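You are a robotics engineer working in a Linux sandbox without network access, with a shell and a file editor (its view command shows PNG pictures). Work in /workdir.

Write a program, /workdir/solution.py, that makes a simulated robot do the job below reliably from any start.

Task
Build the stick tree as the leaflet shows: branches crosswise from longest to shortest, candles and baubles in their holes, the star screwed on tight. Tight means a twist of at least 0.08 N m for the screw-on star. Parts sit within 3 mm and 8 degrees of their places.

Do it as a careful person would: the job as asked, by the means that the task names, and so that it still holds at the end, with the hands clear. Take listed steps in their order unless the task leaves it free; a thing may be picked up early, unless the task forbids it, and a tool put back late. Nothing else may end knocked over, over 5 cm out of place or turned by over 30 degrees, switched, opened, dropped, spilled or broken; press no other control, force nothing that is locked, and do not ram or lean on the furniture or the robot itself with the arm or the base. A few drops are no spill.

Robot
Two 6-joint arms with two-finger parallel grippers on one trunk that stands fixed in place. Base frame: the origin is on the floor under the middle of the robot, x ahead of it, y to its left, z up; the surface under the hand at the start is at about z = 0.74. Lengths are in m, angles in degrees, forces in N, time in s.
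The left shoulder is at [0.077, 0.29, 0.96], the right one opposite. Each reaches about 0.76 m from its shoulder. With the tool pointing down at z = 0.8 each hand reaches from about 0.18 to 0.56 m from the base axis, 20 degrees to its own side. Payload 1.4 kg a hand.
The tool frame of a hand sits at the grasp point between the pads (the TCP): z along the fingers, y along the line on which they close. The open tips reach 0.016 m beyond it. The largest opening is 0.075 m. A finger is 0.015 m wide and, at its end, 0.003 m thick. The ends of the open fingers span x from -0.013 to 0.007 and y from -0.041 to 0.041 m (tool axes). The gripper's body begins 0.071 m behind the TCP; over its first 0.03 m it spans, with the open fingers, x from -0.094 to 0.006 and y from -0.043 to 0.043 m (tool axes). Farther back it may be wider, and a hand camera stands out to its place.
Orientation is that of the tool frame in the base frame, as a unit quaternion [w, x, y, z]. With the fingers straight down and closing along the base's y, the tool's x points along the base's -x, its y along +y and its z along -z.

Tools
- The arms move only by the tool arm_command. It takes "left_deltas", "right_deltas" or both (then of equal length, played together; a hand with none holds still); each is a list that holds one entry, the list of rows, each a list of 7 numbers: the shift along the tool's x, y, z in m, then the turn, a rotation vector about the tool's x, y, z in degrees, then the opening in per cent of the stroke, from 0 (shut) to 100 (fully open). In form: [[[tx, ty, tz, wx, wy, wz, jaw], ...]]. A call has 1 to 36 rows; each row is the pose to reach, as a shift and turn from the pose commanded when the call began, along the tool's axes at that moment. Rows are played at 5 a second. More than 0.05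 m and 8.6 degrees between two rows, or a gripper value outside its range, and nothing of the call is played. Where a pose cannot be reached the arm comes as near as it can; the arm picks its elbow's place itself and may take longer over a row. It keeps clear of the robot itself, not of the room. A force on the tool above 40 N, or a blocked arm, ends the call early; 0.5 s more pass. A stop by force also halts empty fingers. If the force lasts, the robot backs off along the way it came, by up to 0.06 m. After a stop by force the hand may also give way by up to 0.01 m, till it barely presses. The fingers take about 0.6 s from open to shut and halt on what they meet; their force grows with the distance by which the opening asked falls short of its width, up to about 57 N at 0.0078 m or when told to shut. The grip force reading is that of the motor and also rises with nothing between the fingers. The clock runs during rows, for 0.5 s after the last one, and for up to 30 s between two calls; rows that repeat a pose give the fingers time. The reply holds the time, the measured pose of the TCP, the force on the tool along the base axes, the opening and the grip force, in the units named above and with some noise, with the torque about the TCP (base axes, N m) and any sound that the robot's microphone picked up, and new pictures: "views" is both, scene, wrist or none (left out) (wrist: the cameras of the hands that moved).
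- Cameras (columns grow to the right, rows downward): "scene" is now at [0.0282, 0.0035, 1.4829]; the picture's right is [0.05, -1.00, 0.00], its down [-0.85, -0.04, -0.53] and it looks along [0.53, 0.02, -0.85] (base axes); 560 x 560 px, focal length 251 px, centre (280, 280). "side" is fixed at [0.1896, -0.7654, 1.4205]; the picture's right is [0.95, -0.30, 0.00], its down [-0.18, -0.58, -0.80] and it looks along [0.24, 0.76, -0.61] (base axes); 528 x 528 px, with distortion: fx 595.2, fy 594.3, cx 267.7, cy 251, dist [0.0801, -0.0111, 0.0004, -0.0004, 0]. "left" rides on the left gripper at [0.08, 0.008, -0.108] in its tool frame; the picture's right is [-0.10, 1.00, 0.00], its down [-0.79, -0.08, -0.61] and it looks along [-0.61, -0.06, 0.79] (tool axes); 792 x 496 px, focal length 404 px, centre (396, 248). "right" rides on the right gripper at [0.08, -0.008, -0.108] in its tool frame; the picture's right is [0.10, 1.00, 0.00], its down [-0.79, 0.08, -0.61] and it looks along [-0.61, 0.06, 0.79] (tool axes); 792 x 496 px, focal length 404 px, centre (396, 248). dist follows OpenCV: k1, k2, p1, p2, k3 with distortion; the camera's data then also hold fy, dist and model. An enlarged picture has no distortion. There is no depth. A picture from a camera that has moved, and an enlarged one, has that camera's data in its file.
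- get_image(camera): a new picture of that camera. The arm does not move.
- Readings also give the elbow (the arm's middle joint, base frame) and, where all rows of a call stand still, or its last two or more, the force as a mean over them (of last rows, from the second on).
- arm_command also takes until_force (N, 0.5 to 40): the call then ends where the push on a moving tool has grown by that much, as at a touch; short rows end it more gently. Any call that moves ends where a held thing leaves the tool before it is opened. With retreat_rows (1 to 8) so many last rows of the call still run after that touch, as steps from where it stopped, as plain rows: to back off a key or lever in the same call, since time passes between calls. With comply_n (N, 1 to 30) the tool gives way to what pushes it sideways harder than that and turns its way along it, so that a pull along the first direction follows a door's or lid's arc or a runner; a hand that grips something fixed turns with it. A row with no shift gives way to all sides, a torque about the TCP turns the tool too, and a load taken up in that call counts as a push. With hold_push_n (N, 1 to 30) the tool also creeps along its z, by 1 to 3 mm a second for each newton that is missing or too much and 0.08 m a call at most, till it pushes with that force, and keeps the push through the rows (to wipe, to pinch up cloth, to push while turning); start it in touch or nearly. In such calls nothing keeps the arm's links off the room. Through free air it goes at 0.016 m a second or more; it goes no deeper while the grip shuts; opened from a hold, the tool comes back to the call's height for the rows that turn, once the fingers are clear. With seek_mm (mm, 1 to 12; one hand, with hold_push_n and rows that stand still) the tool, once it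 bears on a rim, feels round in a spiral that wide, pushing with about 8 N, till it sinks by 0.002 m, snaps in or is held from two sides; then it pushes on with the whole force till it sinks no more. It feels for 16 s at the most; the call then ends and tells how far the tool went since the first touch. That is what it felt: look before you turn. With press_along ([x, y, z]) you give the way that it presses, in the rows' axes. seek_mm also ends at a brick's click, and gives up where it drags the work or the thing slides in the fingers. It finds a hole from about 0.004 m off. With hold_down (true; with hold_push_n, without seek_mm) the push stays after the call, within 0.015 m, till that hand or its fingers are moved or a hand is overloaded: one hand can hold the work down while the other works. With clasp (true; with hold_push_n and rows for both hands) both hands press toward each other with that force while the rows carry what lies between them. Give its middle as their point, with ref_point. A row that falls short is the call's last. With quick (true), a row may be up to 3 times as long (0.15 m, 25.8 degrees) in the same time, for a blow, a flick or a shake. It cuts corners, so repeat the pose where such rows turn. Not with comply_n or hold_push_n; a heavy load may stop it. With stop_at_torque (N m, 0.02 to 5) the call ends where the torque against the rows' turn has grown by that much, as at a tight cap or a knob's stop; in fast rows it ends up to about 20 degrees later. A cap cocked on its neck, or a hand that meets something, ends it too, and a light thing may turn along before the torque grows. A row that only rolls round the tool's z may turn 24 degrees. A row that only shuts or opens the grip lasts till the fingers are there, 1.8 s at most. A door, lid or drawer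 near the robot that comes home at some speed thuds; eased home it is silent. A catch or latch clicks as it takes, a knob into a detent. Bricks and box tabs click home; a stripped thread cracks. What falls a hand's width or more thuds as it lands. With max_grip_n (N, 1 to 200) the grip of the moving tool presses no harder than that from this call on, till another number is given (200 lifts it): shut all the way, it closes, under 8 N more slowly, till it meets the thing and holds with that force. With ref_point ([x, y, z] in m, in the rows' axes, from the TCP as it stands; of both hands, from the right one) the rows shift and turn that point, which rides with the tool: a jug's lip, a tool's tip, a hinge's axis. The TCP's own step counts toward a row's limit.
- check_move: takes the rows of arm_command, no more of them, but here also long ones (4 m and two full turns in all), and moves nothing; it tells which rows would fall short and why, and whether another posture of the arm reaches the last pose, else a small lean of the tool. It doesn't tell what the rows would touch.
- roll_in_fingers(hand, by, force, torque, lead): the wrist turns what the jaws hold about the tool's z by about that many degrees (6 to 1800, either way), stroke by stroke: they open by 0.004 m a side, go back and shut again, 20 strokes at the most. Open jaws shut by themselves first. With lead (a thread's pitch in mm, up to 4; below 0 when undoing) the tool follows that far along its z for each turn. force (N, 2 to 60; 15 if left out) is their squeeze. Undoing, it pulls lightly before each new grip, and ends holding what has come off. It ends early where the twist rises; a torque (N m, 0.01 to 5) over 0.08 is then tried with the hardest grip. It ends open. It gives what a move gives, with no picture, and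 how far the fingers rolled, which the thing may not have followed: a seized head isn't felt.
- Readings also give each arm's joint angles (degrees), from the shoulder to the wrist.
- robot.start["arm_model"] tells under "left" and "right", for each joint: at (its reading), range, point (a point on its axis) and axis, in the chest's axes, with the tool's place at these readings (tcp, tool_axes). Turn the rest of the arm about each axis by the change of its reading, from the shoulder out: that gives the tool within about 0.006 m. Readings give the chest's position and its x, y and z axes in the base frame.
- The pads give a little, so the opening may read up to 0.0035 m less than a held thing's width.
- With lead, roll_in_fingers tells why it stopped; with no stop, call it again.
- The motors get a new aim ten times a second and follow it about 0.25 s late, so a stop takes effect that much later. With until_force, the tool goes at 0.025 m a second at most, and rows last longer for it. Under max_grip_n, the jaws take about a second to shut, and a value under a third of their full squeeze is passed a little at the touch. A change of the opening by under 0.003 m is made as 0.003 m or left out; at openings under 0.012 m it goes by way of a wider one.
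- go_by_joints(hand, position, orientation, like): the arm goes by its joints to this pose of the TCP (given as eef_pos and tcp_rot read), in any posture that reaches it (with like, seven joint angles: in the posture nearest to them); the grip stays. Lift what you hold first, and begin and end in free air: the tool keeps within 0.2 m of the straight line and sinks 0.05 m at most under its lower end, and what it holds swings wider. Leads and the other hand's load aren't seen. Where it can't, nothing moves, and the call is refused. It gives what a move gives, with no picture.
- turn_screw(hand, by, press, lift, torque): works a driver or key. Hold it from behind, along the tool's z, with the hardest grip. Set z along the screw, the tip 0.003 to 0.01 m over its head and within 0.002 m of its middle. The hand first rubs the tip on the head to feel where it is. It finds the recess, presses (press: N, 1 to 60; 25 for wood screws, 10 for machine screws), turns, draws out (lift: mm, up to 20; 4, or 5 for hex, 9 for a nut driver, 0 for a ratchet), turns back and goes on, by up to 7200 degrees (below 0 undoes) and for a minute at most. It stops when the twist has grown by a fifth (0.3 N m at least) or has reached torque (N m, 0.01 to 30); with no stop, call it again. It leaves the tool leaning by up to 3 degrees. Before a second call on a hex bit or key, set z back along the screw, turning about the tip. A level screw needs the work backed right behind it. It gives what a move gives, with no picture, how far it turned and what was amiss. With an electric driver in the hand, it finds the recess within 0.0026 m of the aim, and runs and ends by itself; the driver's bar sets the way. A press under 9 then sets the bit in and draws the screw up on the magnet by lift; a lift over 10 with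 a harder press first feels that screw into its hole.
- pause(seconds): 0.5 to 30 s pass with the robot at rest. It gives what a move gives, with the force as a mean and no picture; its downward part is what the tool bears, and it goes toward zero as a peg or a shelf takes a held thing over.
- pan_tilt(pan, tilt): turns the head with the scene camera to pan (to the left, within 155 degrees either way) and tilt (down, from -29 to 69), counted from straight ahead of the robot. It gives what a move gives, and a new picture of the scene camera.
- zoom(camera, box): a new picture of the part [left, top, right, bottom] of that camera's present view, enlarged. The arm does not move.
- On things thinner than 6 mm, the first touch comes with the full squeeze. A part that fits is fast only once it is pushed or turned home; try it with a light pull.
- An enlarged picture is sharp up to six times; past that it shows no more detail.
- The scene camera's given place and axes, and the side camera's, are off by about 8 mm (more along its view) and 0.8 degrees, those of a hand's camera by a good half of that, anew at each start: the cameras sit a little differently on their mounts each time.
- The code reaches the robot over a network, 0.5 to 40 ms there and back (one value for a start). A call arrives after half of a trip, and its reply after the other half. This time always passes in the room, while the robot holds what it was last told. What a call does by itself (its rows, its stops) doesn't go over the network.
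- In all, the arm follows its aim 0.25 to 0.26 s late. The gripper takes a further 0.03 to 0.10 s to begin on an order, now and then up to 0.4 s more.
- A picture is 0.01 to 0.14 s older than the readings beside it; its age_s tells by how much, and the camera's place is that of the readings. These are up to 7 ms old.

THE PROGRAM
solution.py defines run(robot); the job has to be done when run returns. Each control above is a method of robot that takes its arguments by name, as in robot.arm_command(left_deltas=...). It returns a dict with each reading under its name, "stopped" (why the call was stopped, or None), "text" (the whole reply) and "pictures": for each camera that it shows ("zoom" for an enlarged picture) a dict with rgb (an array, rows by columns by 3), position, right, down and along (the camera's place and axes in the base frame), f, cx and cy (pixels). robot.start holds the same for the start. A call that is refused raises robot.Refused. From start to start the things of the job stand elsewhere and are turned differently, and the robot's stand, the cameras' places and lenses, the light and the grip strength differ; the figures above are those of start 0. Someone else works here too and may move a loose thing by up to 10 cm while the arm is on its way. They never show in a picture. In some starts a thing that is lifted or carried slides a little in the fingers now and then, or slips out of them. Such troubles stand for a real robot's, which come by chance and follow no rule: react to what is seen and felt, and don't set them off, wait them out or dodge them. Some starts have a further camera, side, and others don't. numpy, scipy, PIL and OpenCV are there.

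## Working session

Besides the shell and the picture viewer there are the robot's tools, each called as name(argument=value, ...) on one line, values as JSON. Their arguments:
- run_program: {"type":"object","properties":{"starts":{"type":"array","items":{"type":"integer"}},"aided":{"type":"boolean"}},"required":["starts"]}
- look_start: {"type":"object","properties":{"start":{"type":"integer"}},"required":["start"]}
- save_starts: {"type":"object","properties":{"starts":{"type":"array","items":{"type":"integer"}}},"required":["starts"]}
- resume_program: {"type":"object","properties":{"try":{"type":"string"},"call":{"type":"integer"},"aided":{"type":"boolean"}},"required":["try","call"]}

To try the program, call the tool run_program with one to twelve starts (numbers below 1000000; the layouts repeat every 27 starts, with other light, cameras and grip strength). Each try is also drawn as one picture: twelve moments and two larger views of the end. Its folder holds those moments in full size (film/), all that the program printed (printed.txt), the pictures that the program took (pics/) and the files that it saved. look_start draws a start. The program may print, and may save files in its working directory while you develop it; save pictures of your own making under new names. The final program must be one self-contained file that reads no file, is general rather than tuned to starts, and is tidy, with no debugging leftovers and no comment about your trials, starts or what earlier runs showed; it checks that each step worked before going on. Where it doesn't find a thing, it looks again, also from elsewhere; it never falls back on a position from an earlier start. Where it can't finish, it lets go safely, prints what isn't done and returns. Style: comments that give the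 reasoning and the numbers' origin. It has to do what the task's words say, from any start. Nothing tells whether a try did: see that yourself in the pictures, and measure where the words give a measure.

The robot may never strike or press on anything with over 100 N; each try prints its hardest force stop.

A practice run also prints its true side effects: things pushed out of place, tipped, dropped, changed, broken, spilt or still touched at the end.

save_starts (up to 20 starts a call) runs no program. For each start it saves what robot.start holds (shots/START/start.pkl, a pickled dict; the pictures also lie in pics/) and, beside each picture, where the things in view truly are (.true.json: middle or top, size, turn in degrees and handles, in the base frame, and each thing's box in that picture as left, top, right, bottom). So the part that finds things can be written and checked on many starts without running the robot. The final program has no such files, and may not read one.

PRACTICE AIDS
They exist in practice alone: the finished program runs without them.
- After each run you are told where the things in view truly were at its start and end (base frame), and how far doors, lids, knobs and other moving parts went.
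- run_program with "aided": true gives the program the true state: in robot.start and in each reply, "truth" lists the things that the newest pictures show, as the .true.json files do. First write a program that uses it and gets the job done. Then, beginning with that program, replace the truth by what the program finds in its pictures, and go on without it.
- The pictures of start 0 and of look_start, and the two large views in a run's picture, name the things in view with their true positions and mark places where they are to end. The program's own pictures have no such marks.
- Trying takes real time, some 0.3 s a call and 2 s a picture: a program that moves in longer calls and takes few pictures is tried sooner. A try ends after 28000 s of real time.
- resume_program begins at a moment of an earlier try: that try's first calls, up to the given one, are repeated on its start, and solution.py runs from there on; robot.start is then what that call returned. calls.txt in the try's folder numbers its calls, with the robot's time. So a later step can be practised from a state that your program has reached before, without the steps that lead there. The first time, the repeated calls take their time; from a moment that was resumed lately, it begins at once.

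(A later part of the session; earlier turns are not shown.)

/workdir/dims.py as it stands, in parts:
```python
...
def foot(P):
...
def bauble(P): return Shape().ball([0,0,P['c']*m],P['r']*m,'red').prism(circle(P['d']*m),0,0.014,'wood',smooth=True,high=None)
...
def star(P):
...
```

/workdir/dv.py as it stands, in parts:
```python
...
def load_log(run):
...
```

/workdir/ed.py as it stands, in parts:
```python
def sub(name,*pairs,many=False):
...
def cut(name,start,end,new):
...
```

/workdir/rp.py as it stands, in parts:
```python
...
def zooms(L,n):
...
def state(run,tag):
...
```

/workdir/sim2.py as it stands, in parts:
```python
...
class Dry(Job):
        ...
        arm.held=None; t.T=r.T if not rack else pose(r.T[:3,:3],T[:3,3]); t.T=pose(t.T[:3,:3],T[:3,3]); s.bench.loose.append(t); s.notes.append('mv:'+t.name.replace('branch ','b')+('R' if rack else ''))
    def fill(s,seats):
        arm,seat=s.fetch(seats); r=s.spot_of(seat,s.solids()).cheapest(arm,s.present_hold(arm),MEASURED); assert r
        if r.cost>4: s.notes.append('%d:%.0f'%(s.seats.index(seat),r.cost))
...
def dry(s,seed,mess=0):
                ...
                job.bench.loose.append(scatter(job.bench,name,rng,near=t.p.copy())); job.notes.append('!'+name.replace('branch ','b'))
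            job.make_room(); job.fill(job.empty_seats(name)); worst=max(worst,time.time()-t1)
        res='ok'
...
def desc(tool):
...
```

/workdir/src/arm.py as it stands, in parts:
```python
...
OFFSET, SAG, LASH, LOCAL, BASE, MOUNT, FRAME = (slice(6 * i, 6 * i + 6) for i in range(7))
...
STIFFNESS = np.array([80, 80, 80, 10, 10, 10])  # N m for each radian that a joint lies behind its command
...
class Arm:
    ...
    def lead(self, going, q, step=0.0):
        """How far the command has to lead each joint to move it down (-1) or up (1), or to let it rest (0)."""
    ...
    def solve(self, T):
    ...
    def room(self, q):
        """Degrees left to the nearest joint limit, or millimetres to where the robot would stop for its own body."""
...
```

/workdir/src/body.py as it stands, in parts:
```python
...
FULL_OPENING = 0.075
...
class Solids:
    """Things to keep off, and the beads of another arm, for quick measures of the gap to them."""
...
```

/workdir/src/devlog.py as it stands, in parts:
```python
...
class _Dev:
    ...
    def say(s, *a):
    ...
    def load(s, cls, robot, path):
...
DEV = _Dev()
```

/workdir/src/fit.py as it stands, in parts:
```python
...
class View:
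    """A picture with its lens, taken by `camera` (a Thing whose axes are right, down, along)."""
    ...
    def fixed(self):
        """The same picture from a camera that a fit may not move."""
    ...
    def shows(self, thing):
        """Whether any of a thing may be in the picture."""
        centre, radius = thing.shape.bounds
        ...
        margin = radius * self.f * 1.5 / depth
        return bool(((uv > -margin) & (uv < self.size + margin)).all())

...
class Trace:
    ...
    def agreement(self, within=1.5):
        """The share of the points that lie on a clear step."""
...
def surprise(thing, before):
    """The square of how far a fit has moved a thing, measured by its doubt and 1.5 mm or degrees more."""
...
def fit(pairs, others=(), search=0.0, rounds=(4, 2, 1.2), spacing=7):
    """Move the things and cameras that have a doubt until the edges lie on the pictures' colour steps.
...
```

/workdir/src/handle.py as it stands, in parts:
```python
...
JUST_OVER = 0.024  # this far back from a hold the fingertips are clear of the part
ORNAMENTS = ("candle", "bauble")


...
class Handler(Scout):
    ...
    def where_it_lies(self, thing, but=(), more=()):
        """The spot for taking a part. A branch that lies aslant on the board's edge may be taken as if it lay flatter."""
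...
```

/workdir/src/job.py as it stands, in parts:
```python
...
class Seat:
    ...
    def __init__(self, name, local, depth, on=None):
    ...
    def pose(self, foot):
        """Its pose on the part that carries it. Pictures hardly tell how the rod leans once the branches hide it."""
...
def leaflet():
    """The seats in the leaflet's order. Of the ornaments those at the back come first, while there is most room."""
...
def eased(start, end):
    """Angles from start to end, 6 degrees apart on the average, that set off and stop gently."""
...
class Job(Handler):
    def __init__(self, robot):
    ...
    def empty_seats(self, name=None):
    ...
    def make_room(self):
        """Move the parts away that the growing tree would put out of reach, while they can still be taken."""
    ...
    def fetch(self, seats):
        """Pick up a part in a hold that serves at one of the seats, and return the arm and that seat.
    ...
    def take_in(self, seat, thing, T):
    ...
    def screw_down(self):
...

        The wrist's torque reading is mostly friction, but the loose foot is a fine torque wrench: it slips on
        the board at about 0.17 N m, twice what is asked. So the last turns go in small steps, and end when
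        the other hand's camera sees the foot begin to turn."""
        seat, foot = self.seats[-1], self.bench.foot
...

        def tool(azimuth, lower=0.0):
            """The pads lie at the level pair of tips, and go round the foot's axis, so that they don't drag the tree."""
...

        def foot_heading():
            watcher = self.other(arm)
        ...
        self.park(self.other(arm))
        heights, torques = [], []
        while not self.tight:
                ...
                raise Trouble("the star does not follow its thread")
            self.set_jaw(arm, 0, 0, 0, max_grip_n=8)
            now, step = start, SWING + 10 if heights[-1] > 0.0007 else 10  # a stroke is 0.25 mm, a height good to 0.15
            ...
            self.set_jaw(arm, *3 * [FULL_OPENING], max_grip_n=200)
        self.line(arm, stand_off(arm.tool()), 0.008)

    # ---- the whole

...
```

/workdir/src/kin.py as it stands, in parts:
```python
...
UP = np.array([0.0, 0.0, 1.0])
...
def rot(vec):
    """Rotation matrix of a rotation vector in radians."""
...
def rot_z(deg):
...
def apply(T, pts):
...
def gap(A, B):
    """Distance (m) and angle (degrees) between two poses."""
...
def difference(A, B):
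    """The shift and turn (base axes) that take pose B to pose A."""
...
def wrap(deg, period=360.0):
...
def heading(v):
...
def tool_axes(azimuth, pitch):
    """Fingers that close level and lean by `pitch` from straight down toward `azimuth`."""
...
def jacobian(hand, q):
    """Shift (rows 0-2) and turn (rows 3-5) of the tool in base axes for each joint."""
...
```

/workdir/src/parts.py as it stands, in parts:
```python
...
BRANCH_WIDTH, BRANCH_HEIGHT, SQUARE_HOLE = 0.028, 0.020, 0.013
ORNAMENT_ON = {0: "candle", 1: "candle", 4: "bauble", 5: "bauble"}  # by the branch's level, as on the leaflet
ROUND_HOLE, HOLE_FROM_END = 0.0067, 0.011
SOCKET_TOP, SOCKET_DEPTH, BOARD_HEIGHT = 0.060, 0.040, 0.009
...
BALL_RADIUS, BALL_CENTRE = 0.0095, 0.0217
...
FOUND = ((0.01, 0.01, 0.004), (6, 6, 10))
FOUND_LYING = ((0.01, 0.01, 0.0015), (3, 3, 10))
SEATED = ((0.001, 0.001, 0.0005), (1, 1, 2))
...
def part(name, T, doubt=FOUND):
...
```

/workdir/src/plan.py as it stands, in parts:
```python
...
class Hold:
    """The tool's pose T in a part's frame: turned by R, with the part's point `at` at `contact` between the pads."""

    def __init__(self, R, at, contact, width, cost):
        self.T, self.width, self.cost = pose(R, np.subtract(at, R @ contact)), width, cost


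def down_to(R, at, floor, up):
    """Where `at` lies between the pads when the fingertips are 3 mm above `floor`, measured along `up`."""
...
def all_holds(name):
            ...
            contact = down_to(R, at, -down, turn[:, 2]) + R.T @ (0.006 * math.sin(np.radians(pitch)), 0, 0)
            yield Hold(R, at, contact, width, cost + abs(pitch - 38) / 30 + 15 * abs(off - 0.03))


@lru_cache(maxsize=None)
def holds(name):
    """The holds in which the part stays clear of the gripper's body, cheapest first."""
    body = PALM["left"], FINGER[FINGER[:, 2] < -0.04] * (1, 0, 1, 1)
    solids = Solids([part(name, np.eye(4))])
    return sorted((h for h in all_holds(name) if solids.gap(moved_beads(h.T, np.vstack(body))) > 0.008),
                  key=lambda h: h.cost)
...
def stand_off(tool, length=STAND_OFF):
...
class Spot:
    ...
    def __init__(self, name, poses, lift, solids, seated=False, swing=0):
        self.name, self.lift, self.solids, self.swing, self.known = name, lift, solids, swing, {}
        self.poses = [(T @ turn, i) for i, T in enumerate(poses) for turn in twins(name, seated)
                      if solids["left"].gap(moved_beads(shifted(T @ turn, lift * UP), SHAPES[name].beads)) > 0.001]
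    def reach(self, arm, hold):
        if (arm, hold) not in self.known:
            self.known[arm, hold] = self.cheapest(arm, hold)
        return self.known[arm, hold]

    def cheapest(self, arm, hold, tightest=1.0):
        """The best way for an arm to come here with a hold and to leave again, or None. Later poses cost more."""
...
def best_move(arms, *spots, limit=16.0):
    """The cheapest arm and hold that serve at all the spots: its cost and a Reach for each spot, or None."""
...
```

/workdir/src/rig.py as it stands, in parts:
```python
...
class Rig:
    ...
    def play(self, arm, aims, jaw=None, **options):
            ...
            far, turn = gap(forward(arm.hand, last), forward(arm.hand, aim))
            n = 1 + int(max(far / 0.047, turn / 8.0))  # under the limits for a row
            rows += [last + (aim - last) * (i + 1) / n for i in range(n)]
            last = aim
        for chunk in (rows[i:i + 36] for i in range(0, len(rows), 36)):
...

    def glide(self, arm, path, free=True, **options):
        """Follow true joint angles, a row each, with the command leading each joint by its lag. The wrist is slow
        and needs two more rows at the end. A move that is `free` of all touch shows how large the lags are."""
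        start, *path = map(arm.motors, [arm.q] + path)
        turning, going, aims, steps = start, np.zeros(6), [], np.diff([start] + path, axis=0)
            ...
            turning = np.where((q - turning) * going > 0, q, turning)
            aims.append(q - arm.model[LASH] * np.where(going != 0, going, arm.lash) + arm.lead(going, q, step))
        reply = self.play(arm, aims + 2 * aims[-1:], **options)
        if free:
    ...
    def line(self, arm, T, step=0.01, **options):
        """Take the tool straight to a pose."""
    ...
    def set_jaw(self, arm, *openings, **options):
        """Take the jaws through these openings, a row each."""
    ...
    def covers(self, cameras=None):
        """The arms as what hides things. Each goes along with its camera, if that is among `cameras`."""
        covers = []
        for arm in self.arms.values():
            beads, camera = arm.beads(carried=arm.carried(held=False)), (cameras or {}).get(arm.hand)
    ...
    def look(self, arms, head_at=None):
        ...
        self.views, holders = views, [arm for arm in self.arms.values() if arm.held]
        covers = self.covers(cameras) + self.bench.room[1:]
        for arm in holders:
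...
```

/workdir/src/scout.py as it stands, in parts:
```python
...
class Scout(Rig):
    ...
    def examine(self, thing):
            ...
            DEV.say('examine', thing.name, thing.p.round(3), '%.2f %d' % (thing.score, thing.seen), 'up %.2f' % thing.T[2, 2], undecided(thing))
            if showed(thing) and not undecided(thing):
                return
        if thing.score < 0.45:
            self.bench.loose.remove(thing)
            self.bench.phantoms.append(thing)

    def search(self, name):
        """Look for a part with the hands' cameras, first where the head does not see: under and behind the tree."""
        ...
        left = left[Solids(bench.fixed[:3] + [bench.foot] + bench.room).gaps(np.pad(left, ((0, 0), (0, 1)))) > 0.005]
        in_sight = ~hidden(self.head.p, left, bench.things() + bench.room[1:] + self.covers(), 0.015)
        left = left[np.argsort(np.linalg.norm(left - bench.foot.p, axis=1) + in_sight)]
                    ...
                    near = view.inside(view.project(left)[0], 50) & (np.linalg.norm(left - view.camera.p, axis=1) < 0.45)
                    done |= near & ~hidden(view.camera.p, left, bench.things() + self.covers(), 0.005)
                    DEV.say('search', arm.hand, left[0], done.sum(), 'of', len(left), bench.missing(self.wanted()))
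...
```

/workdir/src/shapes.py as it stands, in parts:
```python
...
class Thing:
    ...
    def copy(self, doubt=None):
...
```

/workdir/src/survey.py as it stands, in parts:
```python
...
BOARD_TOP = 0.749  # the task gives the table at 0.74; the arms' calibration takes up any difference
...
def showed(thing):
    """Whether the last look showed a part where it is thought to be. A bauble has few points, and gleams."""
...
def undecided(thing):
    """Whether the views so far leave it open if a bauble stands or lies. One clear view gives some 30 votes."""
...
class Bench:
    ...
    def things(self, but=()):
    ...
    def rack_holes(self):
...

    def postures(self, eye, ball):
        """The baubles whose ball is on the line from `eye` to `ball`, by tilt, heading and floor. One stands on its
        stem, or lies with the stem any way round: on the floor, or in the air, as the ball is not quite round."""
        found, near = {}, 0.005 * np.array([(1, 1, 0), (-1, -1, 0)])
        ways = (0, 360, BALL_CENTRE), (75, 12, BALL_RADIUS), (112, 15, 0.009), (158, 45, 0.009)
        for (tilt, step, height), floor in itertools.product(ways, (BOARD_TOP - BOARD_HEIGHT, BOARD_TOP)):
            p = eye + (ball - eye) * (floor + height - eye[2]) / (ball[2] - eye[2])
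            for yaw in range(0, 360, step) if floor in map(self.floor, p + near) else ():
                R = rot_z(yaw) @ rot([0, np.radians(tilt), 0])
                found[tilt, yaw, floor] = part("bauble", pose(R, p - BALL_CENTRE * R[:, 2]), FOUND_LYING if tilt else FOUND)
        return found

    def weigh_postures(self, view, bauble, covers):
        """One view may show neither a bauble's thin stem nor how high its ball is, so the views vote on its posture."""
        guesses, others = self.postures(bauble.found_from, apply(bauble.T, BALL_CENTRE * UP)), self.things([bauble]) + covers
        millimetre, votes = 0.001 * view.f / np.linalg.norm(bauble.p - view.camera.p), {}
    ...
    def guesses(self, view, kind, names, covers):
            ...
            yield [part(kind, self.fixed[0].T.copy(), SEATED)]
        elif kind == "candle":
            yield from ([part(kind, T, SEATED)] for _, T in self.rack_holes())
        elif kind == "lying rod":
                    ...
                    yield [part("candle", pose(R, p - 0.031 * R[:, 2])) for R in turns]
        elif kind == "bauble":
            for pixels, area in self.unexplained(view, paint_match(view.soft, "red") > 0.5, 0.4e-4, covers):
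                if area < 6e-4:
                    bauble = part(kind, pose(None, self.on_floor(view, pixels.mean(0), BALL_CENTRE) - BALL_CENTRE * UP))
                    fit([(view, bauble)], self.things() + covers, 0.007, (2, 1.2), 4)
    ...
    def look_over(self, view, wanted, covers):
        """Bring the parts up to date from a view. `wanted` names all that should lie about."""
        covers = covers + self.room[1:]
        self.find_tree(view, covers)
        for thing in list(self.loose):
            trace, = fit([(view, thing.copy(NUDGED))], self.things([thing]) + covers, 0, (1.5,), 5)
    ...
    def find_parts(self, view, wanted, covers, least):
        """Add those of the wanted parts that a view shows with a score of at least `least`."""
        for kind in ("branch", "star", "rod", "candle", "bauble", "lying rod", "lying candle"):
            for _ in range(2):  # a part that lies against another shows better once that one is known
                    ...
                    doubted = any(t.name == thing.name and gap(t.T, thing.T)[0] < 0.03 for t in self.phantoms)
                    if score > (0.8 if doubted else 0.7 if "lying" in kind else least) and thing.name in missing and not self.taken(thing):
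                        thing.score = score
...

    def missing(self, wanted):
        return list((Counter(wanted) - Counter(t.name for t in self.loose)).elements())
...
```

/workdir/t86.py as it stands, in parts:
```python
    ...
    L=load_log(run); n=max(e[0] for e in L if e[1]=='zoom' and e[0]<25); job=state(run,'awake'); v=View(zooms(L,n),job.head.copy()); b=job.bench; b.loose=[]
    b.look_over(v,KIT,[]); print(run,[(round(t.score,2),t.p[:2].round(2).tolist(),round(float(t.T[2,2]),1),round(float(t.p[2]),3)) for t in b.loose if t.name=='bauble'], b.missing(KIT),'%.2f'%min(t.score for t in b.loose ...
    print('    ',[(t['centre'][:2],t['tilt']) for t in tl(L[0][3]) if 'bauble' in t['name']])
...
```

```bash
cd /workdir && export OMP_NUM_THREADS=1; cp -r src src_bak10; cat ed.py; cat > e7.py <<'EOF'
from ed import *
sub('survey','''        """The baubles whose ball is on the line from `eye` to `ball`, by tilt, heading and floor. One stands on its
        stem, or lies with the stem any way round: on the floor, or in the air, as the ball is not quite round."""
        found, near = {}, 0.005 * np.array([(1, 1, 0), (-1, -1, 0)])
        ways = (0, 360, BALL_CENTRE), (75, 12, BALL_RADIUS), (112, 15, 0.009), (158, 45, 0.009)
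        for (tilt, step, height), floor in itertools.product(ways, (BOARD_TOP - BOARD_HEIGHT, BOARD_TOP)):
            p = eye + (ball - eye) * (floor + height - eye[2]) / (ball[2] - eye[2])
            for yaw in range(0, 360, step) if floor in map(self.floor, p + near) else ():
                R = rot_z(yaw) @ rot([0, np.radians(tilt), 0])
                found[tilt, yaw, floor] = part("bauble", pose(R, p - BALL_CENTRE * R[:, 2]), FOUND_LYING if tilt else FOUND)
        return found
''','''        """Baubles whose ball is on the sight line along which this one's was found, by tilt, heading and floor.
        One stands on its stem, leans its ball on something, or lies with the stem any way round: on the floor,
        or in the air, as the ball is not quite round."""
        eye, ball, props = bauble.found_from, apply(bauble.T, BALL_CENTRE * UP), Solids(self.things([bauble]))
        found, near = {}, 0.005 * np.array([(1, 1, 0), (-1, -1, 0)])
        ways = (0, 360, BALL_CENTRE), (35, 20, 0.0195), (55, 15, 0.015), (75, 12, BALL_RADIUS), (112, 15, 0.009), (158, 45, 0.009)
        for (tilt, step, height), floor in itertools.product(ways, (BOARD_TOP - BOARD_HEIGHT, BOARD_TOP)):
            p = eye + (ball - eye) * (floor + height - eye[2]) / (ball[2] - eye[2])
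            leans = 0 < tilt < 75
            for yaw in () if leans and props.gap(np.append(p, BALL_RADIUS)[None]) > 0.003 else range(0, 360, step):
                R = rot_z(yaw) @ rot([0, np.radians(tilt), 0])
                if floor in map(self.floor, p - leans * BALL_CENTRE * R[:, 2] + near):
                    found[tilt, yaw, floor] = part("bauble", pose(R, p - BALL_CENTRE * R[:, 2]), FOUND_LYING if tilt else FOUND)
        return found
''','def postures(self, eye, ball):','def postures(self, bauble):',
'self.postures(bauble.found_from, apply(bauble.T, BALL_CENTRE * UP)), self','self.postures(bauble), self',
'''        elif kind == "candle":
''','''        elif kind in ORNAMENTS:
''','''        elif kind == "bauble":
''','''        elif kind == "stray bauble":
''','bauble = part(kind, pose(None','bauble = part("bauble", pose(None',
'''"candle", "bauble", "lying rod", "lying candle"):''','''"candle", "stray bauble", "bauble", "lying rod", "lying candle"):''',
'''        covers = covers + self.room[1:]
        self.find_tree(view, covers)
''','''        self.find_tree(view, covers)
''','''0.7 if "lying" in kind else least)''','''0.7 if "lying" in kind or kind == "bauble" else least)''',
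'''    def missing(self, wanted):''','''    def find_again(self, view, thing, covers):
        """Take a loose part to where a view shows one of its name, if it does."""
        wanted = [t.name for t in self.loose]
        self.loose.remove(thing)
        self.find_parts(view, wanted, covers, 0.65)
        if not self.missing(wanted):
            vars(thing).update(vars(self.loose.pop()))
        self.loose.append(thing)

    def missing(self, wanted):''')
sub('handle','ORNAMENTS = ("candle", "bauble")\n','')
sub('parts','ORNAMENT_ON =','ORNAMENTS = ("candle", "bauble")\nORNAMENT_ON =')
sub('rig','''        """The arms as what hides things. Each goes along with its camera, if that is among `cameras`."""
        covers = []
''','''        """What hides things: the robot and the leaflet. An arm goes along with its camera, if that is among `cameras`."""
        covers = self.bench.room[1:]
''','self.covers(cameras) + self.bench.room[1:]','self.covers(cameras)',
'def glide(self, arm, path, free=True, **options):','def glide(self, arm, path, free=True, push=0.0, **options):',
'''A move that is `free` of all touch shows how large the lags are."""''','''A move that is `free` of all touch shows how large the lags are.
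        The tool bears down with `push` newtons."""''',
'''arm.lash) + arm.lead(going, q, step))''','''arm.lash) + arm.lead(going, q, step)
                        - push * jacobian(arm.hand, q)[2] / STIFFNESS)''')
sub('scout','bench.things() + bench.room[1:] + self.covers()','bench.things() + self.covers()',
'''            if showed(thing) and not undecided(thing):
                return
''','''            if thing.score < 0.45:
                self.bench.find_again(self.views[0].fixed(), thing, self.covers())
            elif showed(thing) and not undecided(thing):
                return
''')
sub('fit','''        """Whether any of a thing may be in the picture."""''','''        """Whether any of a thing may be in the picture, and large enough not to be mistaken."""''',
'''        return bool(((uv > -margin)''','''        return margin > 24 and bool(((uv > -margin)''')
sub('plan','''    def __init__(self, R, at, contact, width, cost):
        self.T, self.width, self.cost = pose(R, np.subtract(at, R @ contact)), width, cost
''','''    def __init__(self, R, at, contact, width, cost, steady=True):
        self.T, self.width, self.cost, self.steady = pose(R, np.subtract(at, R @ contact)), width, cost, steady
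''','''cost + abs(pitch - 38) / 30 + 15 * abs(off - 0.03))
''','''cost + abs(pitch - 38) / 30 + 15 * abs(off - 0.03))
        # Beside the robot's body the hand has to lean sideways. It then holds by one top edge, and by a point
        # 4 mm up the other side, which is good enough to move the branch away.
        for pitch, off, lean in itertools.product((0, 15, 30), offs, np.radians((10, -10, 15, -15, 20, -20))):
            turn, at = rot([lean, 0, 0]), np.array([-off, 0, 0.002])
            low = np.array([0, -np.sign(lean) * BRANCH_WIDTH / 2, 0.002 - BRANCH_HEIGHT / 2]) @ turn
            R = turn @ tool_axes(0, pitch)
            yield Hold(R, at, down_to(R, 0 * at, low[2] - 0.003, turn[:, 2]), 2 * abs(low[1]), 3 + 8 * abs(lean) + 30 * abs(off), False)
''','''        self.name, self.lift, self.solids, self.swing, self.known = name, lift, solids, swing, {}
''','''        self.name, self.lift, self.solids, self.seated, self.swing, self.known = name, lift, solids, seated, swing, {}
''','''            self.known[arm, hold] = self.cheapest(arm, hold)
''','''            self.known[arm, hold] = self.cheapest(arm, hold) if hold.steady or not self.seated else None
''')
cut('job','            self.set_jaw(arm, 0, 0, 0, max_grip_n=8)','        self.line(arm, stand_off(arm.tool()), 0.008)\n\n    # ---- the whole','''            if heights[-1] > 0.0006:  # a stroke is 0.25 mm, a height good to 0.15
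                self.set_jaw(arm, 0, 0, 0, max_grip_n=8)
                now = turn(start, end, 0.5)
            else:
                self.set_jaw(arm, 0, 0, 0, max_grip_n=20)
                now, before = start, foot_heading()
                while now > end and not self.tight:
                    now = turn(now, max(end, now - (3 if torques[-1] > np.median(torques) + 0.06 else 10)), 6)
                    self.tight = wrap(before - foot_heading()) > 1.5
                    DEV.say('   step', '%.0f' % (now - end), 'tq', torques[-1], 'yaw %.1f' % heading(foot.T[:, 0]), 'op', arm.opening)
                self.glide(arm, [arm.q], False)
            self.set_jaw(arm, *3 * [FULL_OPENING], max_grip_n=200)
''')
sub('job','''        def foot_heading():''','''        def turn(start, end, push):
            reply = self.glide(arm, [arm.solve(tool(a, 0.001)) for a in eased(start, end)], False, push)
            star.T = pose(rot_z(end - start) @ star.T[:3, :3], star.p)
            torques.append(reply[arm.hand + "_wrist_torque"][2])
            return end

        def foot_heading():''','heights, torques = [], []','heights, torques = [], [0.0]',
'''it slips on
        the board at about 0.17 N m, twice what is asked. So the last turns go in small steps, and end when
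        the other hand's camera sees the foot begin to turn."""''','''under the
        tree's 6 N it slips on the board at 0.1 to 0.17 N m. The last turns bear down with as much again. They go
        in small steps, and end when the other hand's camera sees the foot begin to turn."""''')
EOF
python e7.py && sed -n '/heights\[-1\] > 0.0006/,/the whole/p' src/job.py; sed -i 's/    def fill(s,seats):/    def fill(s,arm,seat):/; s/        arm,seat=s.fetch(seats); r=/        r=/; s/job.fill(job.empty_seats(name))/job.fill(*job.fetch(job.empty_seats(name)))/' sim2.py; grep -n "room\[" src/*.py | grep -v "^src/x\|devlog" | cut -c1-150; python sim2.py "[20]" 0 0
```

```text
def sub(name,*pairs,many=False):
    path='/workdir/src/%s.py'%name; s=open(path).read()
    for a,b in zip(pairs[::2],pairs[1::2]):
        assert s.count(a)==1 or (s.count(a) and many),(path,a,s.count(a))
        s=s.replace(a,b)
    open(path,'w').write(s)
def cut(name,start,end,new):
    path='/workdir/src/%s.py'%name; s=open(path).read(); a=s.index(start); b=s.index(end,a+1) if end else len(s)
    open(path,'w').write(s[:a]+new+s[b:])
            if heights[-1] > 0.0006:  # a stroke is 0.25 mm, a height good to 0.15
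                self.set_jaw(arm, 0, 0, 0, max_grip_n=8)
                now = turn(start, end, 0.5)
            else:
                self.set_jaw(arm, 0, 0, 0, max_grip_n=20)
                now, before = start, foot_heading()
                while now > end and not self.tight:
                    now = turn(now, max(end, now - (3 if torques[-1] > np.median(torques) + 0.06 else 10)), 6)
                    self.tight = wrap(before - foot_heading()) > 1.5
                    DEV.say('   step', '%.0f' % (now - end), 'tq', torques[-1], 'yaw %.1f' % heading(foot.T[:, 0]), 'op', arm.opening)
                self.glide(arm, [arm.q], False)
            self.set_jaw(arm, *3 * [FULL_OPENING], max_grip_n=200)
        self.line(arm, stand_off(arm.tool()), 0.008)

    # ---- the whole
src/handle.py:191:        near = Solids(bench.loose + bench.room[1:])
src/rig.py:177:        covers = self.bench.room[1:]
src/scout.py:37:        self.bench.room[1].T = blend(*(arm.base for arm in self.arms.values()), 0.5)
20 [0.4  0.05] ok mv:b2 mv:star 32 s (6)
```

```bash
cd /workdir && export OMP_NUM_THREADS=1; sed -i 's/if heights\[-1\] > 0.0006:/if heights[-1] > 0.0007:/' src/job.py; (python sim2.py "range(0,27,2)" 0 0 > tmp/s0.txt 2>&1 &  python sim2.py "range(1,27,2)" 0 0 > tmp/s1.txt 2>&1; wait); cat tmp/s0.txt tmp/s1.txt | sort -n
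```

```text
0 [0.45 0.  ] ok 9:5 22 s (3)
1 [0.45 0.  ] ok mv:baubleR 9:5 mv:bauble 41 s (9)
2 [0.45 0.05] ok 9:5 23 s (4)
3 [0.45 0.05] ok 9:5 mv:star 20 s (3)
4 [0.45 0.05] ok mv:b8 9:5 mv:star 23 s (5)
5 [0.4  0.05] ok mv:b8 mv:baubleR 17:7 40 s (11)
6 [ 0.4 -0.1] ok mv:b6 mv:star 29 s (7)
7 [ 0.4  -0.05] ok  41 s (11)
8 [ 0.4  -0.05] ok mv:b8 28 s (6)
9 [ 0.45 -0.05] ok 9:5 26 s (4)
10 [0.4  0.05] ok mv:b6 mv:baubleR mv:star 47 s (10)
11 [ 0.4  -0.05] ok mv:b2 mv:b8 27 s (4)
12 [0.45 0.  ] ok mv:baubleR mv:baubleR mv:b7 9:5 34 s (13)
13 [0.4 0. ] ok mv:star mv:b1 mv:b2 mv:b8 33 s (7)
14 [0.45 0.  ] ok mv:star mv:b7 9:5 23 s (5)
15 [0.45 0.05] ok mv:b8 9:5 18 s (3)
16 [0.45 0.05] ok 9:5 25 s (4)
17 [ 0.45 -0.05] ok mv:star 9:5 20 s (4)
18 [ 0.5  -0.05] ok 9:7 12:6 13:4 24 s (4)
19 [0.5 0. ] ok mv:baubleR mv:baubleR 9:9 mv:bauble 46 s (16)
20 [0.4  0.05] ok mv:b2 mv:star 36 s (5)
21 [ 0.4 -0.1] ok mv:baubleR 36 s (8)
22 [0.45 0.05] ok mv:baubleR 9:5 mv:star 31 s (9)
23 [0.35 0.05] ok mv:baubleR mv:b7 mv:b8 48 s (11)
24 [0.45 0.05] FAIL there is no way to take the bauble [[-0.166, 0.14, -0.005, 119]] 9:5 61 s (12)
25 [ 0.5  -0.05] ok mv:baubleR mv:star 9:7 12:6 mv:bauble 38 s (9)
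26 [ 0.45 -0.05] ok mv:baubleR 9:5 30 s (8)
```

```bash
cd /workdir && export OMP_NUM_THREADS=1; sed -i 's/b.look_over(v,KIT,\[\])/b.look_over(v,KIT,b.room[1:])/; /print(.    .,\[(t\[.centre/d' t86.py; python t86.py 028_start28 028_start46 028_start51 028_start44 028_start36 028_start29 028_start31 028_start50
```

```text
028_start28 [(0.94, [0.52, -0.39], 1.0, 0.748), (0.84, [0.32, 0.15], 1.0, 0.748), (0.71, [0.42, 0.23], 1.0, 0.748)] ['bauble'] 0.80
     extra [('rod', 0.8, [0.469, -0.353, 0.756])]
028_start46 [(0.99, [0.55, -0.42], 1.0, 0.739), (0.87, [0.6, 0.03], 1.0, 0.748), (0.79, [0.5, -0.1], 1.0, 0.748), (0.75, [0.37, 0.26], 1.0, 0.748)] [] 0.83
     extra [('star', 0.4, [0.278, 0.213, 0.747]), ('bauble', 0.47, [0.69, 0.332, 0.74]), ('rod', 0.93, [0.53, -0.358, 0.756]), ('candle', 0.72, [0.668, -0.224, 0.746])]
028_start51 [(1.0, [0.61, -0.34], 1.0, 0.748), (0.95, [0.28, 0.21], 0.8, 0.741), (0.87, [0.53, -0.06], 1.0, 0.748), (0.8, [0.49, 0.15], 1.0, 0.748)] [] 0.83
     extra []
028_start44 [(0.85, [0.54, -0.13], 1.0, 0.748), (0.85, [0.48, -0.43], 1.0, 0.748), (0.83, [0.35, 0.15], 1.0, 0.748), (0.78, [0.4, 0.28], 1.0, 0.748)] [] 0.80
     extra [('bauble', 0.55, [0.431, -0.565, 0.74]), ('rod', 0.75, [0.479, -0.235, 0.756])]
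028_start36 [(0.94, [0.62, -0.41], 0.2, 0.744), (0.86, [0.53, -0.1], 1.0, 0.748), (0.77, [0.43, -0.48], 1.0, 0.739), (0.67, [0.38, 0.25], 1.0, 0.748)] [] 0.78
     extra [('bauble', 0.51, [0.645, 0.319, 0.739])]
028_start29 [(1.0, [0.6, -0.28], 1.0, 0.739), (0.86, [0.51, 0.4], 1.0, 0.748), (0.85, [0.62, -0.16], 0.2, 0.744), (0.71, [0.37, 0.22], 1.0, 0.748)] [] 0.83
     extra [('rod', 0.82, [0.511, -0.347, 0.756]), ('candle', 0.85, [0.441, 0.7, 0.746])]
028_start31 [(1.0, [0.61, -0.17], 1.0, 0.739), (0.93, [0.55, -0.33], 1.0, 0.748), (0.79, [0.51, 0.19], 1.0, 0.748), (0.73, [0.55, 0.16], 1.0, 0.748)] [] 0.69
     extra [('star', 0.4, [0.254, 0.164, 0.746])]
028_start50 [(0.78, [0.43, 0.43], 1.0, 0.748), (0.75, [0.35, 0.16], 1.0, 0.748), (0.71, [0.35, -0.32], 1.0, 0.749)] ['bauble'] 0.75
     extra []
```

```bash
cd /workdir && export OMP_NUM_THREADS=1; cat > t94.py <<'EOF'
from rp import *
run='028_start28'
L=load_log(run); n=max(e[0] for e in L if e[1]=='zoom' and e[0]<25); job=state(run,'awake'); v=View(zooms(L,n),job.head.copy()); b=job.bench
b.loose=[t for t in b.loose if t.name!='bauble']
for _,T in b.rack_holes():
    g=part('bauble',T.copy(),SEATED); tr=fit([(v,g)],b.things(),0.004,(3,2,1.2),5)
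    print(T[:3,3],tr[0].n,round(agreement(tr),2),round(surprise(g,T),1),(difference(g.T,T)*1000).round(1), b.taken(g))
EOF
python t94.py; sed -n 1,262p src/fit.py | sed -n '75,262p'
```

```text
[0.5473 0.1628 0.7507] 10 0.0 0.0 [0. 0. 0. 0. 0. 0.] True
[0.5472 0.2178 0.7507] 10 0.0 0.0 [0. 0. 0. 0. 0. 0.] True
[0.5472 0.2728 0.7507] 12 0.0 0.0 [0. 0. 0. 0. 0. 0.] False
[0.5471 0.3278 0.7507] 12 0.08 0.0 [ 0.1  0.1  0.  -0.8  0.9  0. ] False
[ 0.5478 -0.3326  0.7507] 12 0.08 0.0 [ 0.1 -0.1  0.   0.8  1.  -0. ] False
[ 0.5477 -0.2776  0.7507] 12 0.67 0.1 [-0.5  0.3 -0.1 -1.9 -3.1 -0. ] False
[ 0.5477 -0.2226  0.7507] 10 0.0 0.0 [0. 0. 0. 0. 0. 0.] True
[ 0.5476 -0.1676  0.7507] 10 0.0 0.0 [0. 0. 0. 0. 0. 0.] True


def told_pose(picture):
    R = np.column_stack([picture["right"], picture["down"], picture["along"]])
    return pose(Rotation.from_matrix(R).as_matrix(), picture["position"])


def hidden(eye, points, things, margin):
    """Which points lie behind one of the things. The last millimetre of each sight line is let off."""
    sight = eye - points
    points = points + 0.001 * sight / np.linalg.norm(sight, axis=1, keepdims=True)
    mask = np.zeros(len(points), bool)
    if not len(points):
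        return mask
    # Only a thing whose bounding ball meets the cone round the sight lines needs the full test.
    far = np.linalg.norm(sight, axis=1)
    axis = unit(-sight.mean(0))
    cone = math.acos(min(1.0, (-sight @ axis / far).min()))
    for thing in things:
        centre, radius = thing.shape.bounds
        to = thing.T[:3, :3] @ centre + thing.T[:3, 3] - eye
        apart = math.sqrt(to @ to)
        if apart > radius and (apart - radius > far.max() or
                               math.acos(max(-1.0, min(1.0, to @ axis / apart))) > cone + math.asin(radius / apart)):
            continue
        back = inv(thing.T)
        mask |= thing.shape.hides(apply(back, eye), apply(back, points), getattr(thing, "margin", margin))
    return mask


class Trace:
    """The edge points of one thing in one view, with the colour steps found across them."""

    def __init__(self, view, thing, others, reach, spacing):
        self.view, self.thing = view, thing
        eye = view.camera.p
        t = thing.shape.outline_points(apply(inv(thing.T), eye), spacing / view.f)
        points = apply(thing.T, t[:, :3])
        uv, depth = view.project(points)
        keep = view.inside(uv) & (depth > 0.03)
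        self.expected = int(keep.sum())
        keep[keep] = ~hidden(eye, points[keep], [thing], -0.0003)
        keep[keep] = ~hidden(eye, points[keep], [o for o in others if o is not thing], -0.0002)
        t, points, uv = t[keep], points[keep], uv[keep]
        self.local, self.weight, self.uv, self.n = t[:, :3], t[:, 11], uv, len(t)
        self.steps = np.arange(-reach, reach + 1)
        if not self.n:
            return
        R = thing.T[:3, :3]
        tangent = view.project(points + 1e-4 * t[:, 3:6] @ R.T)[0] - uv
        tangent /= np.linalg.norm(tangent, axis=1, keepdims=True) + 1e-12
        normal = tangent[:, ::-1] * (1, -1)
        inward = view.project(points + 1e-4 * t[:, 6:9] @ R.T)[0] - uv
        self.normal = normal * np.where((normal * inward).sum(1) < 0, -1, 1)[:, None]
        across = np.arange(-reach - 3, reach + 4)[None, :, None, None] * self.normal[:, None, None]
        along = np.array([-1.5, 0, 1.5])[None, None, :, None] * tangent[:, None, None]
        rgb = view.colours(uv[:, None, None] + across + along).mean(2)
        # The root evens out steps in bright and in dark places.
        tone = np.sqrt(rgb + 6)
        step = tone[:, 4:-2] - tone[:, 2:-4]
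        self.slope = np.linalg.norm(rgb[:, 4:-2] - rgb[:, 2:-4], axis=2)
        strength = np.linalg.norm(step, axis=2) + np.linalg.norm(step - step.mean(2, keepdims=True), axis=2)
        match = np.ones_like(strength)
        for paint in np.unique(t[:, 9]).astype(int):
            rows = t[:, 9] == paint
            match[rows] = paint_match(rgb[rows, 6:], PAINTS[paint])
        if reach < 10:  # deep shade shows no colour, but a step close to its expected place counts there too
            match = np.maximum(match, np.clip((55 - rgb[:, 6:].max(2)) / 25, 0, 0.9))
        rim = t[:, 10] == RIM
        match[rim] *= step[rim].sum(2) > 0
        self.strength = np.clip(strength - 0.15, 0, None) * match
        self.score = self.strength / (self.strength + 1.0)

    def best_shift(self, spread):
        """The shift in the picture at which most points lie on a step, and their mean score there."""
        reach = self.steps[-1]
        stride = max(1, reach // 20)
        grid = np.arange(-(reach // stride), reach // stride + 1) * stride
        shifts = np.stack(np.meshgrid(grid, grid), -1).reshape(-1, 2)
        shifts = shifts[np.linalg.norm(shifts, axis=1) <= reach]
        score = ndimage.gaussian_filter1d(ndimage.maximum_filter1d(self.score, 2 * (spread // 2) + stride, axis=1),
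                                          max(0.5, spread / 2), axis=1)
        index = np.rint(self.normal @ shifts.T).astype(int) + reach
        votes = self.weight @ np.take_along_axis(score, index, 1) / self.weight.sum()
        best = np.argmax(votes * (1 - 0.15 * (shifts ** 2).sum(1) / reach ** 2))
        return shifts[best], votes[best]

    def pick(self, width, shift=(0, 0)):
        """Take for each point the best step near where it is expected, to a fraction of a pixel."""
        off = self.steps - (self.normal @ shift)[:, None]
        peak = np.zeros_like(self.score, bool)
        peak[:, 1:-1] = (self.slope[:, 1:-1] >= self.slope[:, :-2]) & (self.slope[:, 1:-1] > self.slope[:, 2:])
        merit = self.score * peak * np.exp(-0.5 * (off / width) ** 2) * (abs(off) < 2.5 * width)
        k = np.clip(merit.argmax(1), 1, len(self.steps) - 2)
        i = np.arange(self.n)
        a, b, c = self.slope[i, k - 1], self.slope[i, k], self.slope[i, k + 1]
        fraction = np.clip(0.5 * (c - a) / np.maximum(2 * b - a - c, 1e-6), -0.5, 0.5)
        self.found = (self.uv * self.normal).sum(1) + self.steps[k] + fraction
        self.trust = self.weight * np.clip(2 * self.score[i, k], 0, 1) * (merit[i, k] > 0.01)

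    def misfit(self):
        """Pixels by which each point misses its step, and their change with a move of the point (base axes)."""
        view = self.view
        points = apply(self.thing.T, self.local)
        uv, depth = view.project(points)
        slant = ((uv - view.centre) * self.normal).sum(1)
        rate = np.column_stack([self.normal * view.f, -slant]) / depth[:, None] @ view.camera.T[:3, :3].T
        return (uv * self.normal).sum(1) - self.found, rate, points

    def agreement(self, within=1.5):
        """The share of the points that lie on a clear step."""
        if not self.n:
            return 0.0
        return float((self.trust * (abs(self.misfit()[0]) < within)).sum() / self.weight.sum())


def doubt_matrix(doubt):
    if isinstance(doubt, np.ndarray):
        return doubt
    return np.diag(np.concatenate([np.broadcast_to(doubt[0], 3), np.radians(np.broadcast_to(doubt[1], 3))]) ** 2)


def surprise(thing, before):
    """The square of how far a fit has moved a thing, measured by its doubt and 1.5 mm or degrees more."""
    moved = difference(thing.T, before)
    return float(moved @ np.linalg.solve(doubt_matrix(thing.doubt) + doubt_matrix((0.0015, 1.5)), moved))


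def leeway(view, thing):
    """How far (m) the doubts let a thing lie from its expected place in a view."""
    far = np.linalg.norm(thing.p - view.camera.p)
    movers = [(thing, 0.03)] + ([] if thing.carrier is view.camera else [(view.camera, far), (thing.carrier, 0.15)])
    spreads = [(np.diag(doubt_matrix(x.doubt)), lever) for x, lever in movers if x and x.doubt is not None]
    return min(0.03, 2.5 * math.sqrt(sum(v[:3].max() + v[3:].max() * lever ** 2 for v, lever in spreads)))


def fit(pairs, others=(), search=0.0, rounds=(4, 2, 1.2), spacing=7):
    """Move the things and cameras that have a doubt until the edges lie on the pictures' colour steps.

    `pairs` are (view, thing); `search` (m; None: as the doubts allow) is how far each may be off at first, and
    `rounds` the pixels within which a step is sought after that. All that moved gets its remaining
    `covariance`. Returns the traces."""
    things = list({id(t): t for _, t in pairs}.values())
    blockers = things + [o for o in others if not any(o is t for t in things)]
    free = list({id(x): x for v, t in pairs for x in (v.camera, t, t.carrier) if x and x.doubt is not None}.values())
    slot = {id(x): slice(6 * i, 6 * i + 6) for i, x in enumerate(free)}
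    prior = {id(x): x.T.copy() for x in free}
    stiffness = [np.linalg.inv(doubt_matrix(x.doubt)) for x in free]
    traces, H = [], np.eye(6 * len(free))
    for turn, width in enumerate(rounds):
        traces = []
        for view, thing in pairs:
            wide = 0 if turn else leeway(view, thing) if search is None else search
            trace = Trace(view, thing, blockers, int(2.5 * width) + 2 + view.pixels(wide, thing.p), spacing)
            if trace.n:
                trace.pick(width, trace.best_shift(int(width))[0] if wide else (0, 0))
            traces.append(trace)
        for inner in range(5 if free else 0):
            H, g = np.zeros((6 * len(free),) * 2), np.zeros(6 * len(free))
            for x, K in zip(free, stiffness):
                s = slot[id(x)]
                H[s, s] += K
                g[s] += K @ difference(x.T, prior[id(x)])
            for trace in traces:
                camera, carrier = trace.view.camera, trace.thing.carrier
                movers = [(trace.thing, 1)] + ([] if carrier is camera else [(carrier, 1), (camera, -1)])
                movers = [(x, sign) for x, sign in movers if id(x) in slot]
                if not trace.n or not movers:
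                    continue
                miss, rate, points = trace.misfit()
                scale = max(0.5 * width, 0.6) if inner > 1 else max(width, np.median(abs(miss)))
                # Neighbouring points share their errors, so each counts as good to 1 px only.
                w = trace.trust / (1 + (miss / scale) ** 2)
                J = np.hstack([sign * np.hstack([rate, cross(points - x.p, rate)]) for x, sign in movers])
                index = np.r_[tuple(slot[id(x)] for x, _ in movers)]
                H[np.ix_(index, index)] += J.T @ (J * w[:, None])
                g[index] += J.T @ (w * miss)
            move = -np.linalg.solve(H, g)
            for x in free:
                old, x.T = x.T, displaced(x.T, move[slot[id(x)]])
                for rider in (t for t in blockers if t.carrier is x):
                    rider.T = x.T @ inv(old) @ rider.T
                    if id(rider) in prior:
                        prior[id(rider)] = x.T @ inv(old) @ prior[id(rider)]
    covariance = np.linalg.inv(H)
    for x in free:
        x.covariance = covariance[slot[id(x)], slot[id(x)]]
    return traces
```

```bash
cd /workdir && export OMP_NUM_THREADS=1; python - <<'EOF'
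from ed import *
sub('survey',' or kind == "bauble" else least',' else least')
EOF
cat > sim3.py <<'EOF'
"""sim3.py TAG RUN... : dry planner from saved states"""
from sim2 import *
def dry_state(run,tag):
    job=DEV.load(Dry,types.SimpleNamespace(Refused=KeyError),sorted(glob.glob('/workdir/runs/%s/state_%s_*.pkl'%(run,tag)))[0]); job.notes=[]; return job
if __name__=='__main__':
  DEV.out=io.StringIO()
  for run in sys.argv[2:]:
    job=dry_state(run,sys.argv[1]); t0=time.time()
    try:
        while job.empty_seats():
            name=job.empty_seats()[0].name
            if not any(t.name==name for t in job.bench.loose): job.notes.append('none'); job.take_in(job.empty_seats()[0],part(name,np.eye(4)),job.empty_seats()[0].pose(job.bench.foot)); continue
            job.make_room(); job.fill(*job.fetch(job.empty_seats(name)))
        res='ok'
    except Trouble as t: res='FAIL %s'%t
    print(run,res,' '.join(job.notes),'%.0f s'%(time.time()-t0),flush=True)
EOF
(python sim3.py seen 028_start{28,29,31,32,36,37} > tmp/s0.txt 2>&1 & python sim3.py seen 028_start{38,44,46,47,50,51} > tmp/s1.txt 2>&1; wait); cat tmp/s0.txt tmp/s1.txt
```

```text
028_start28 ok mv:star 9:5 none 25 s
028_start29 ok mv:star 9:5 14:6 29 s
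028_start31 ok mv:b8 9:5 24 s
028_start32 FAIL there is no way to take the star mv:b8 mv:baubleR 46 s
028_start36 ok 9:5 mv:bauble mv:baubleR 55 s
028_start37 FAIL there is no way to take the branch 6 mv:star 36 s
028_start38 ok mv:b2 mv:b8 29 s
028_start44 ok mv:star 9:5 25 s
028_start46 ok mv:baubleR mv:baubleR 9:9 none 37 s
028_start47 ok mv:star mv:b1 mv:b2 41 s
028_start50 FAIL there is no way to take the bauble mv:baubleR mv:b7 mv:b8 79 s
028_start51 ok 9:5 mv:baubleR mv:star 39 s
```

```bash
cd /workdir && export OMP_NUM_THREADS=1; cat > t95.py <<'EOF'
from sim3 import *
DEV.out=io.StringIO()
for run,name,pick in (('028_start32','star',0),('028_start37','branch 6',0),('028_start50','bauble',0)):
    job=dry_state(run,'seen'); t=min((t for t in job.bench.loose if t.name==name),key=lambda t:t.p[0])
    print(run,name,'p',t.p,'rel foot',t.p-job.bench.foot.p,'x',t.T[:3,0].round(2),'z',t.T[:3,2].round(2),'base',job.arms['left'].base[:3,3], [a.body_margin for a in job.arms.values()], [np.degrees(a.model[OFFSET]).round(1) for a in job.arms.values()])
    here=job.where_it_lies(t); m=best_move(job.arms.values(),here); print('  now',m and (m[0],desc(m[1].T@m[1].hold.T)))
    why(job,here,4)
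EOF
python t95.py; python t90.py 028_start32 028_start37 028_start50; grep -n "BODY_CORNER\|def gap_to_body" -A3 src/body.py | head -30; grep -n "def robot_stand" -A10 src/parts.py
```

```text
028_start32 star p [ 0.2316 -0.0312  0.7539] rel foot [-0.17   -0.0784  0.0049] x [ 0.82  0.57 -0.  ] z [ 0.57 -0.82 -0.04] base [0.0045 0.0042 0.0002] [0.01, 0.01] [array([ 0. ,  0.2, -0.2,  0.2, -3.3,  2. ]), array([-0. ,  0.2, -0.3,  1.1, -1.1,  4.7])]
  now None
   left az -55 p 12 ytilt -0 room 10 hc 1.2 rank 0 [ -0. -13.  38.] g/need 0.08 at0 gap 0.0002 [ 3. 30. 14.] [ 0.278 -0.046  0.751] [-62.  42.  -7. -61.   2.   7.]
   right az -55 p 12 ytilt -0 room 6 hc 1.2 rank 0 [ -0. -13.  38.] g/need 0.08 at0 gap 0.0002 [ 3. 30. 14.] [ 0.278 -0.046  0.751] [  49.   26.  -36.  -58.  -12. -105.]
   left az -91 p  8 ytilt -2 room 27 hc 2.3 rank 0 [ -7. -13.  24.] g/need 0.03 at0 gap 0.0001 [ 3. 30. 14.] [ 0.281 -0.047  0.751] [-63.  43.  -5. -54.  -5. -28.]
   right az  89 p -8 ytilt  2 room 28 hc 2.3 rank 0 [ -5. -14.  27.] g/need 0.03 at0 gap 0.0001 [ -7. -30.  14.] [ 0.281 -0.047  0.751] [ 58.  39. -15. -47.  -3.  31.]
028_start37 branch 6 p [ 0.1996 -0.1902  0.7557] rel foot [-0.1813 -0.252   0.0067] x [0.01 1.   0.  ] z [-0.45  0.    0.89] base [-0.0199  0.0179 -0.0003] [0.01, 0.01] [array([ 0. ,  0.5,  0.4, -1.7, -2.3,  2.7]), array([-0. ,  0. ,  0. ,  0.9, -0.6,  2.4])]
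  now None
   left az -90 p 19 ytilt-11 room 23 hc 7.3 rank 2 [-50.   5.  15.] g/need 0.99 at2 gap 0.0035 [-11. -33. -70.] [ 0.184 -0.133  0.88 ] [-67.  59.  26. -43. -16. -20.]
   left az -90 p 19 ytilt-11 room 23 hc 6.8 rank 2 [-35.   5.  15.] g/need 0.97 at0 gap 0.0034 [-11. -33. -70.] [ 0.183 -0.148  0.847] [-67.  63.  33. -39. -16. -20.]
   left az -90 p 19 ytilt-11 room 16 hc 6.5 rank 2 [-22.   5.  15.] g/need 0.94 at0 gap 0.0033 [-11. -33. -70.] [ 0.183 -0.161  0.847] [-67.  63.  45. -28. -16. -20.]
   left az -90 p 19 ytilt-11 room 6 hc 6.2 rank 2 [-12.   5.  15.] g/need 0.92 at0 gap 0.0033 [-11. -33. -70.] [ 0.183 -0.171  0.847] [-67.  68.  53. -24. -16. -20.]
028_start50 bauble p [ 0.1657 -0.1467  0.7392] rel foot [-0.1776 -0.199  -0.0098] x [ 1.    0.07 -0.01] z [0.01 0.   1.  ] base [-0.0009  0.0038  0.0001] [0.01, 0.01] [array([ 0. ,  0.3, -0.3,  0.6, -2.9,  1.6]), array([-0. ,  0.6, -0.3, -0.6,  2.1, -0.5])]
  now None
5:BODY_CORNER = np.array([0.16, 0.431, 0.85])  # of the box that the robot keeps its commands out of, as check_move tells it
6-
7-
8-def finger_beads():
--
38:def gap_to_body(beads):
39:    beyond = np.maximum(abs(beads[:, :3]) - BODY_CORNER, 0)
40-    return float((np.linalg.norm(beyond, axis=1) - beads[:, 3]).min())
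41-
42-
147:def robot_stand():
148-    """The plate that the arms stand on, and the post of the head."""
149-    s = Shape().box((0.26, 0.94), 0.82, 0.895, (0.035, 0)).post(0.09, 0.85, 1.6).post(0.2, 1.4, 1.62, (0.02, 0))
150-    s.lump(list(itertools.product((-0.095, 0.168), (-0.47, 0.47), (0.82, 0.895))))
151-    return Thing(s, np.eye(4), name="stand")
```

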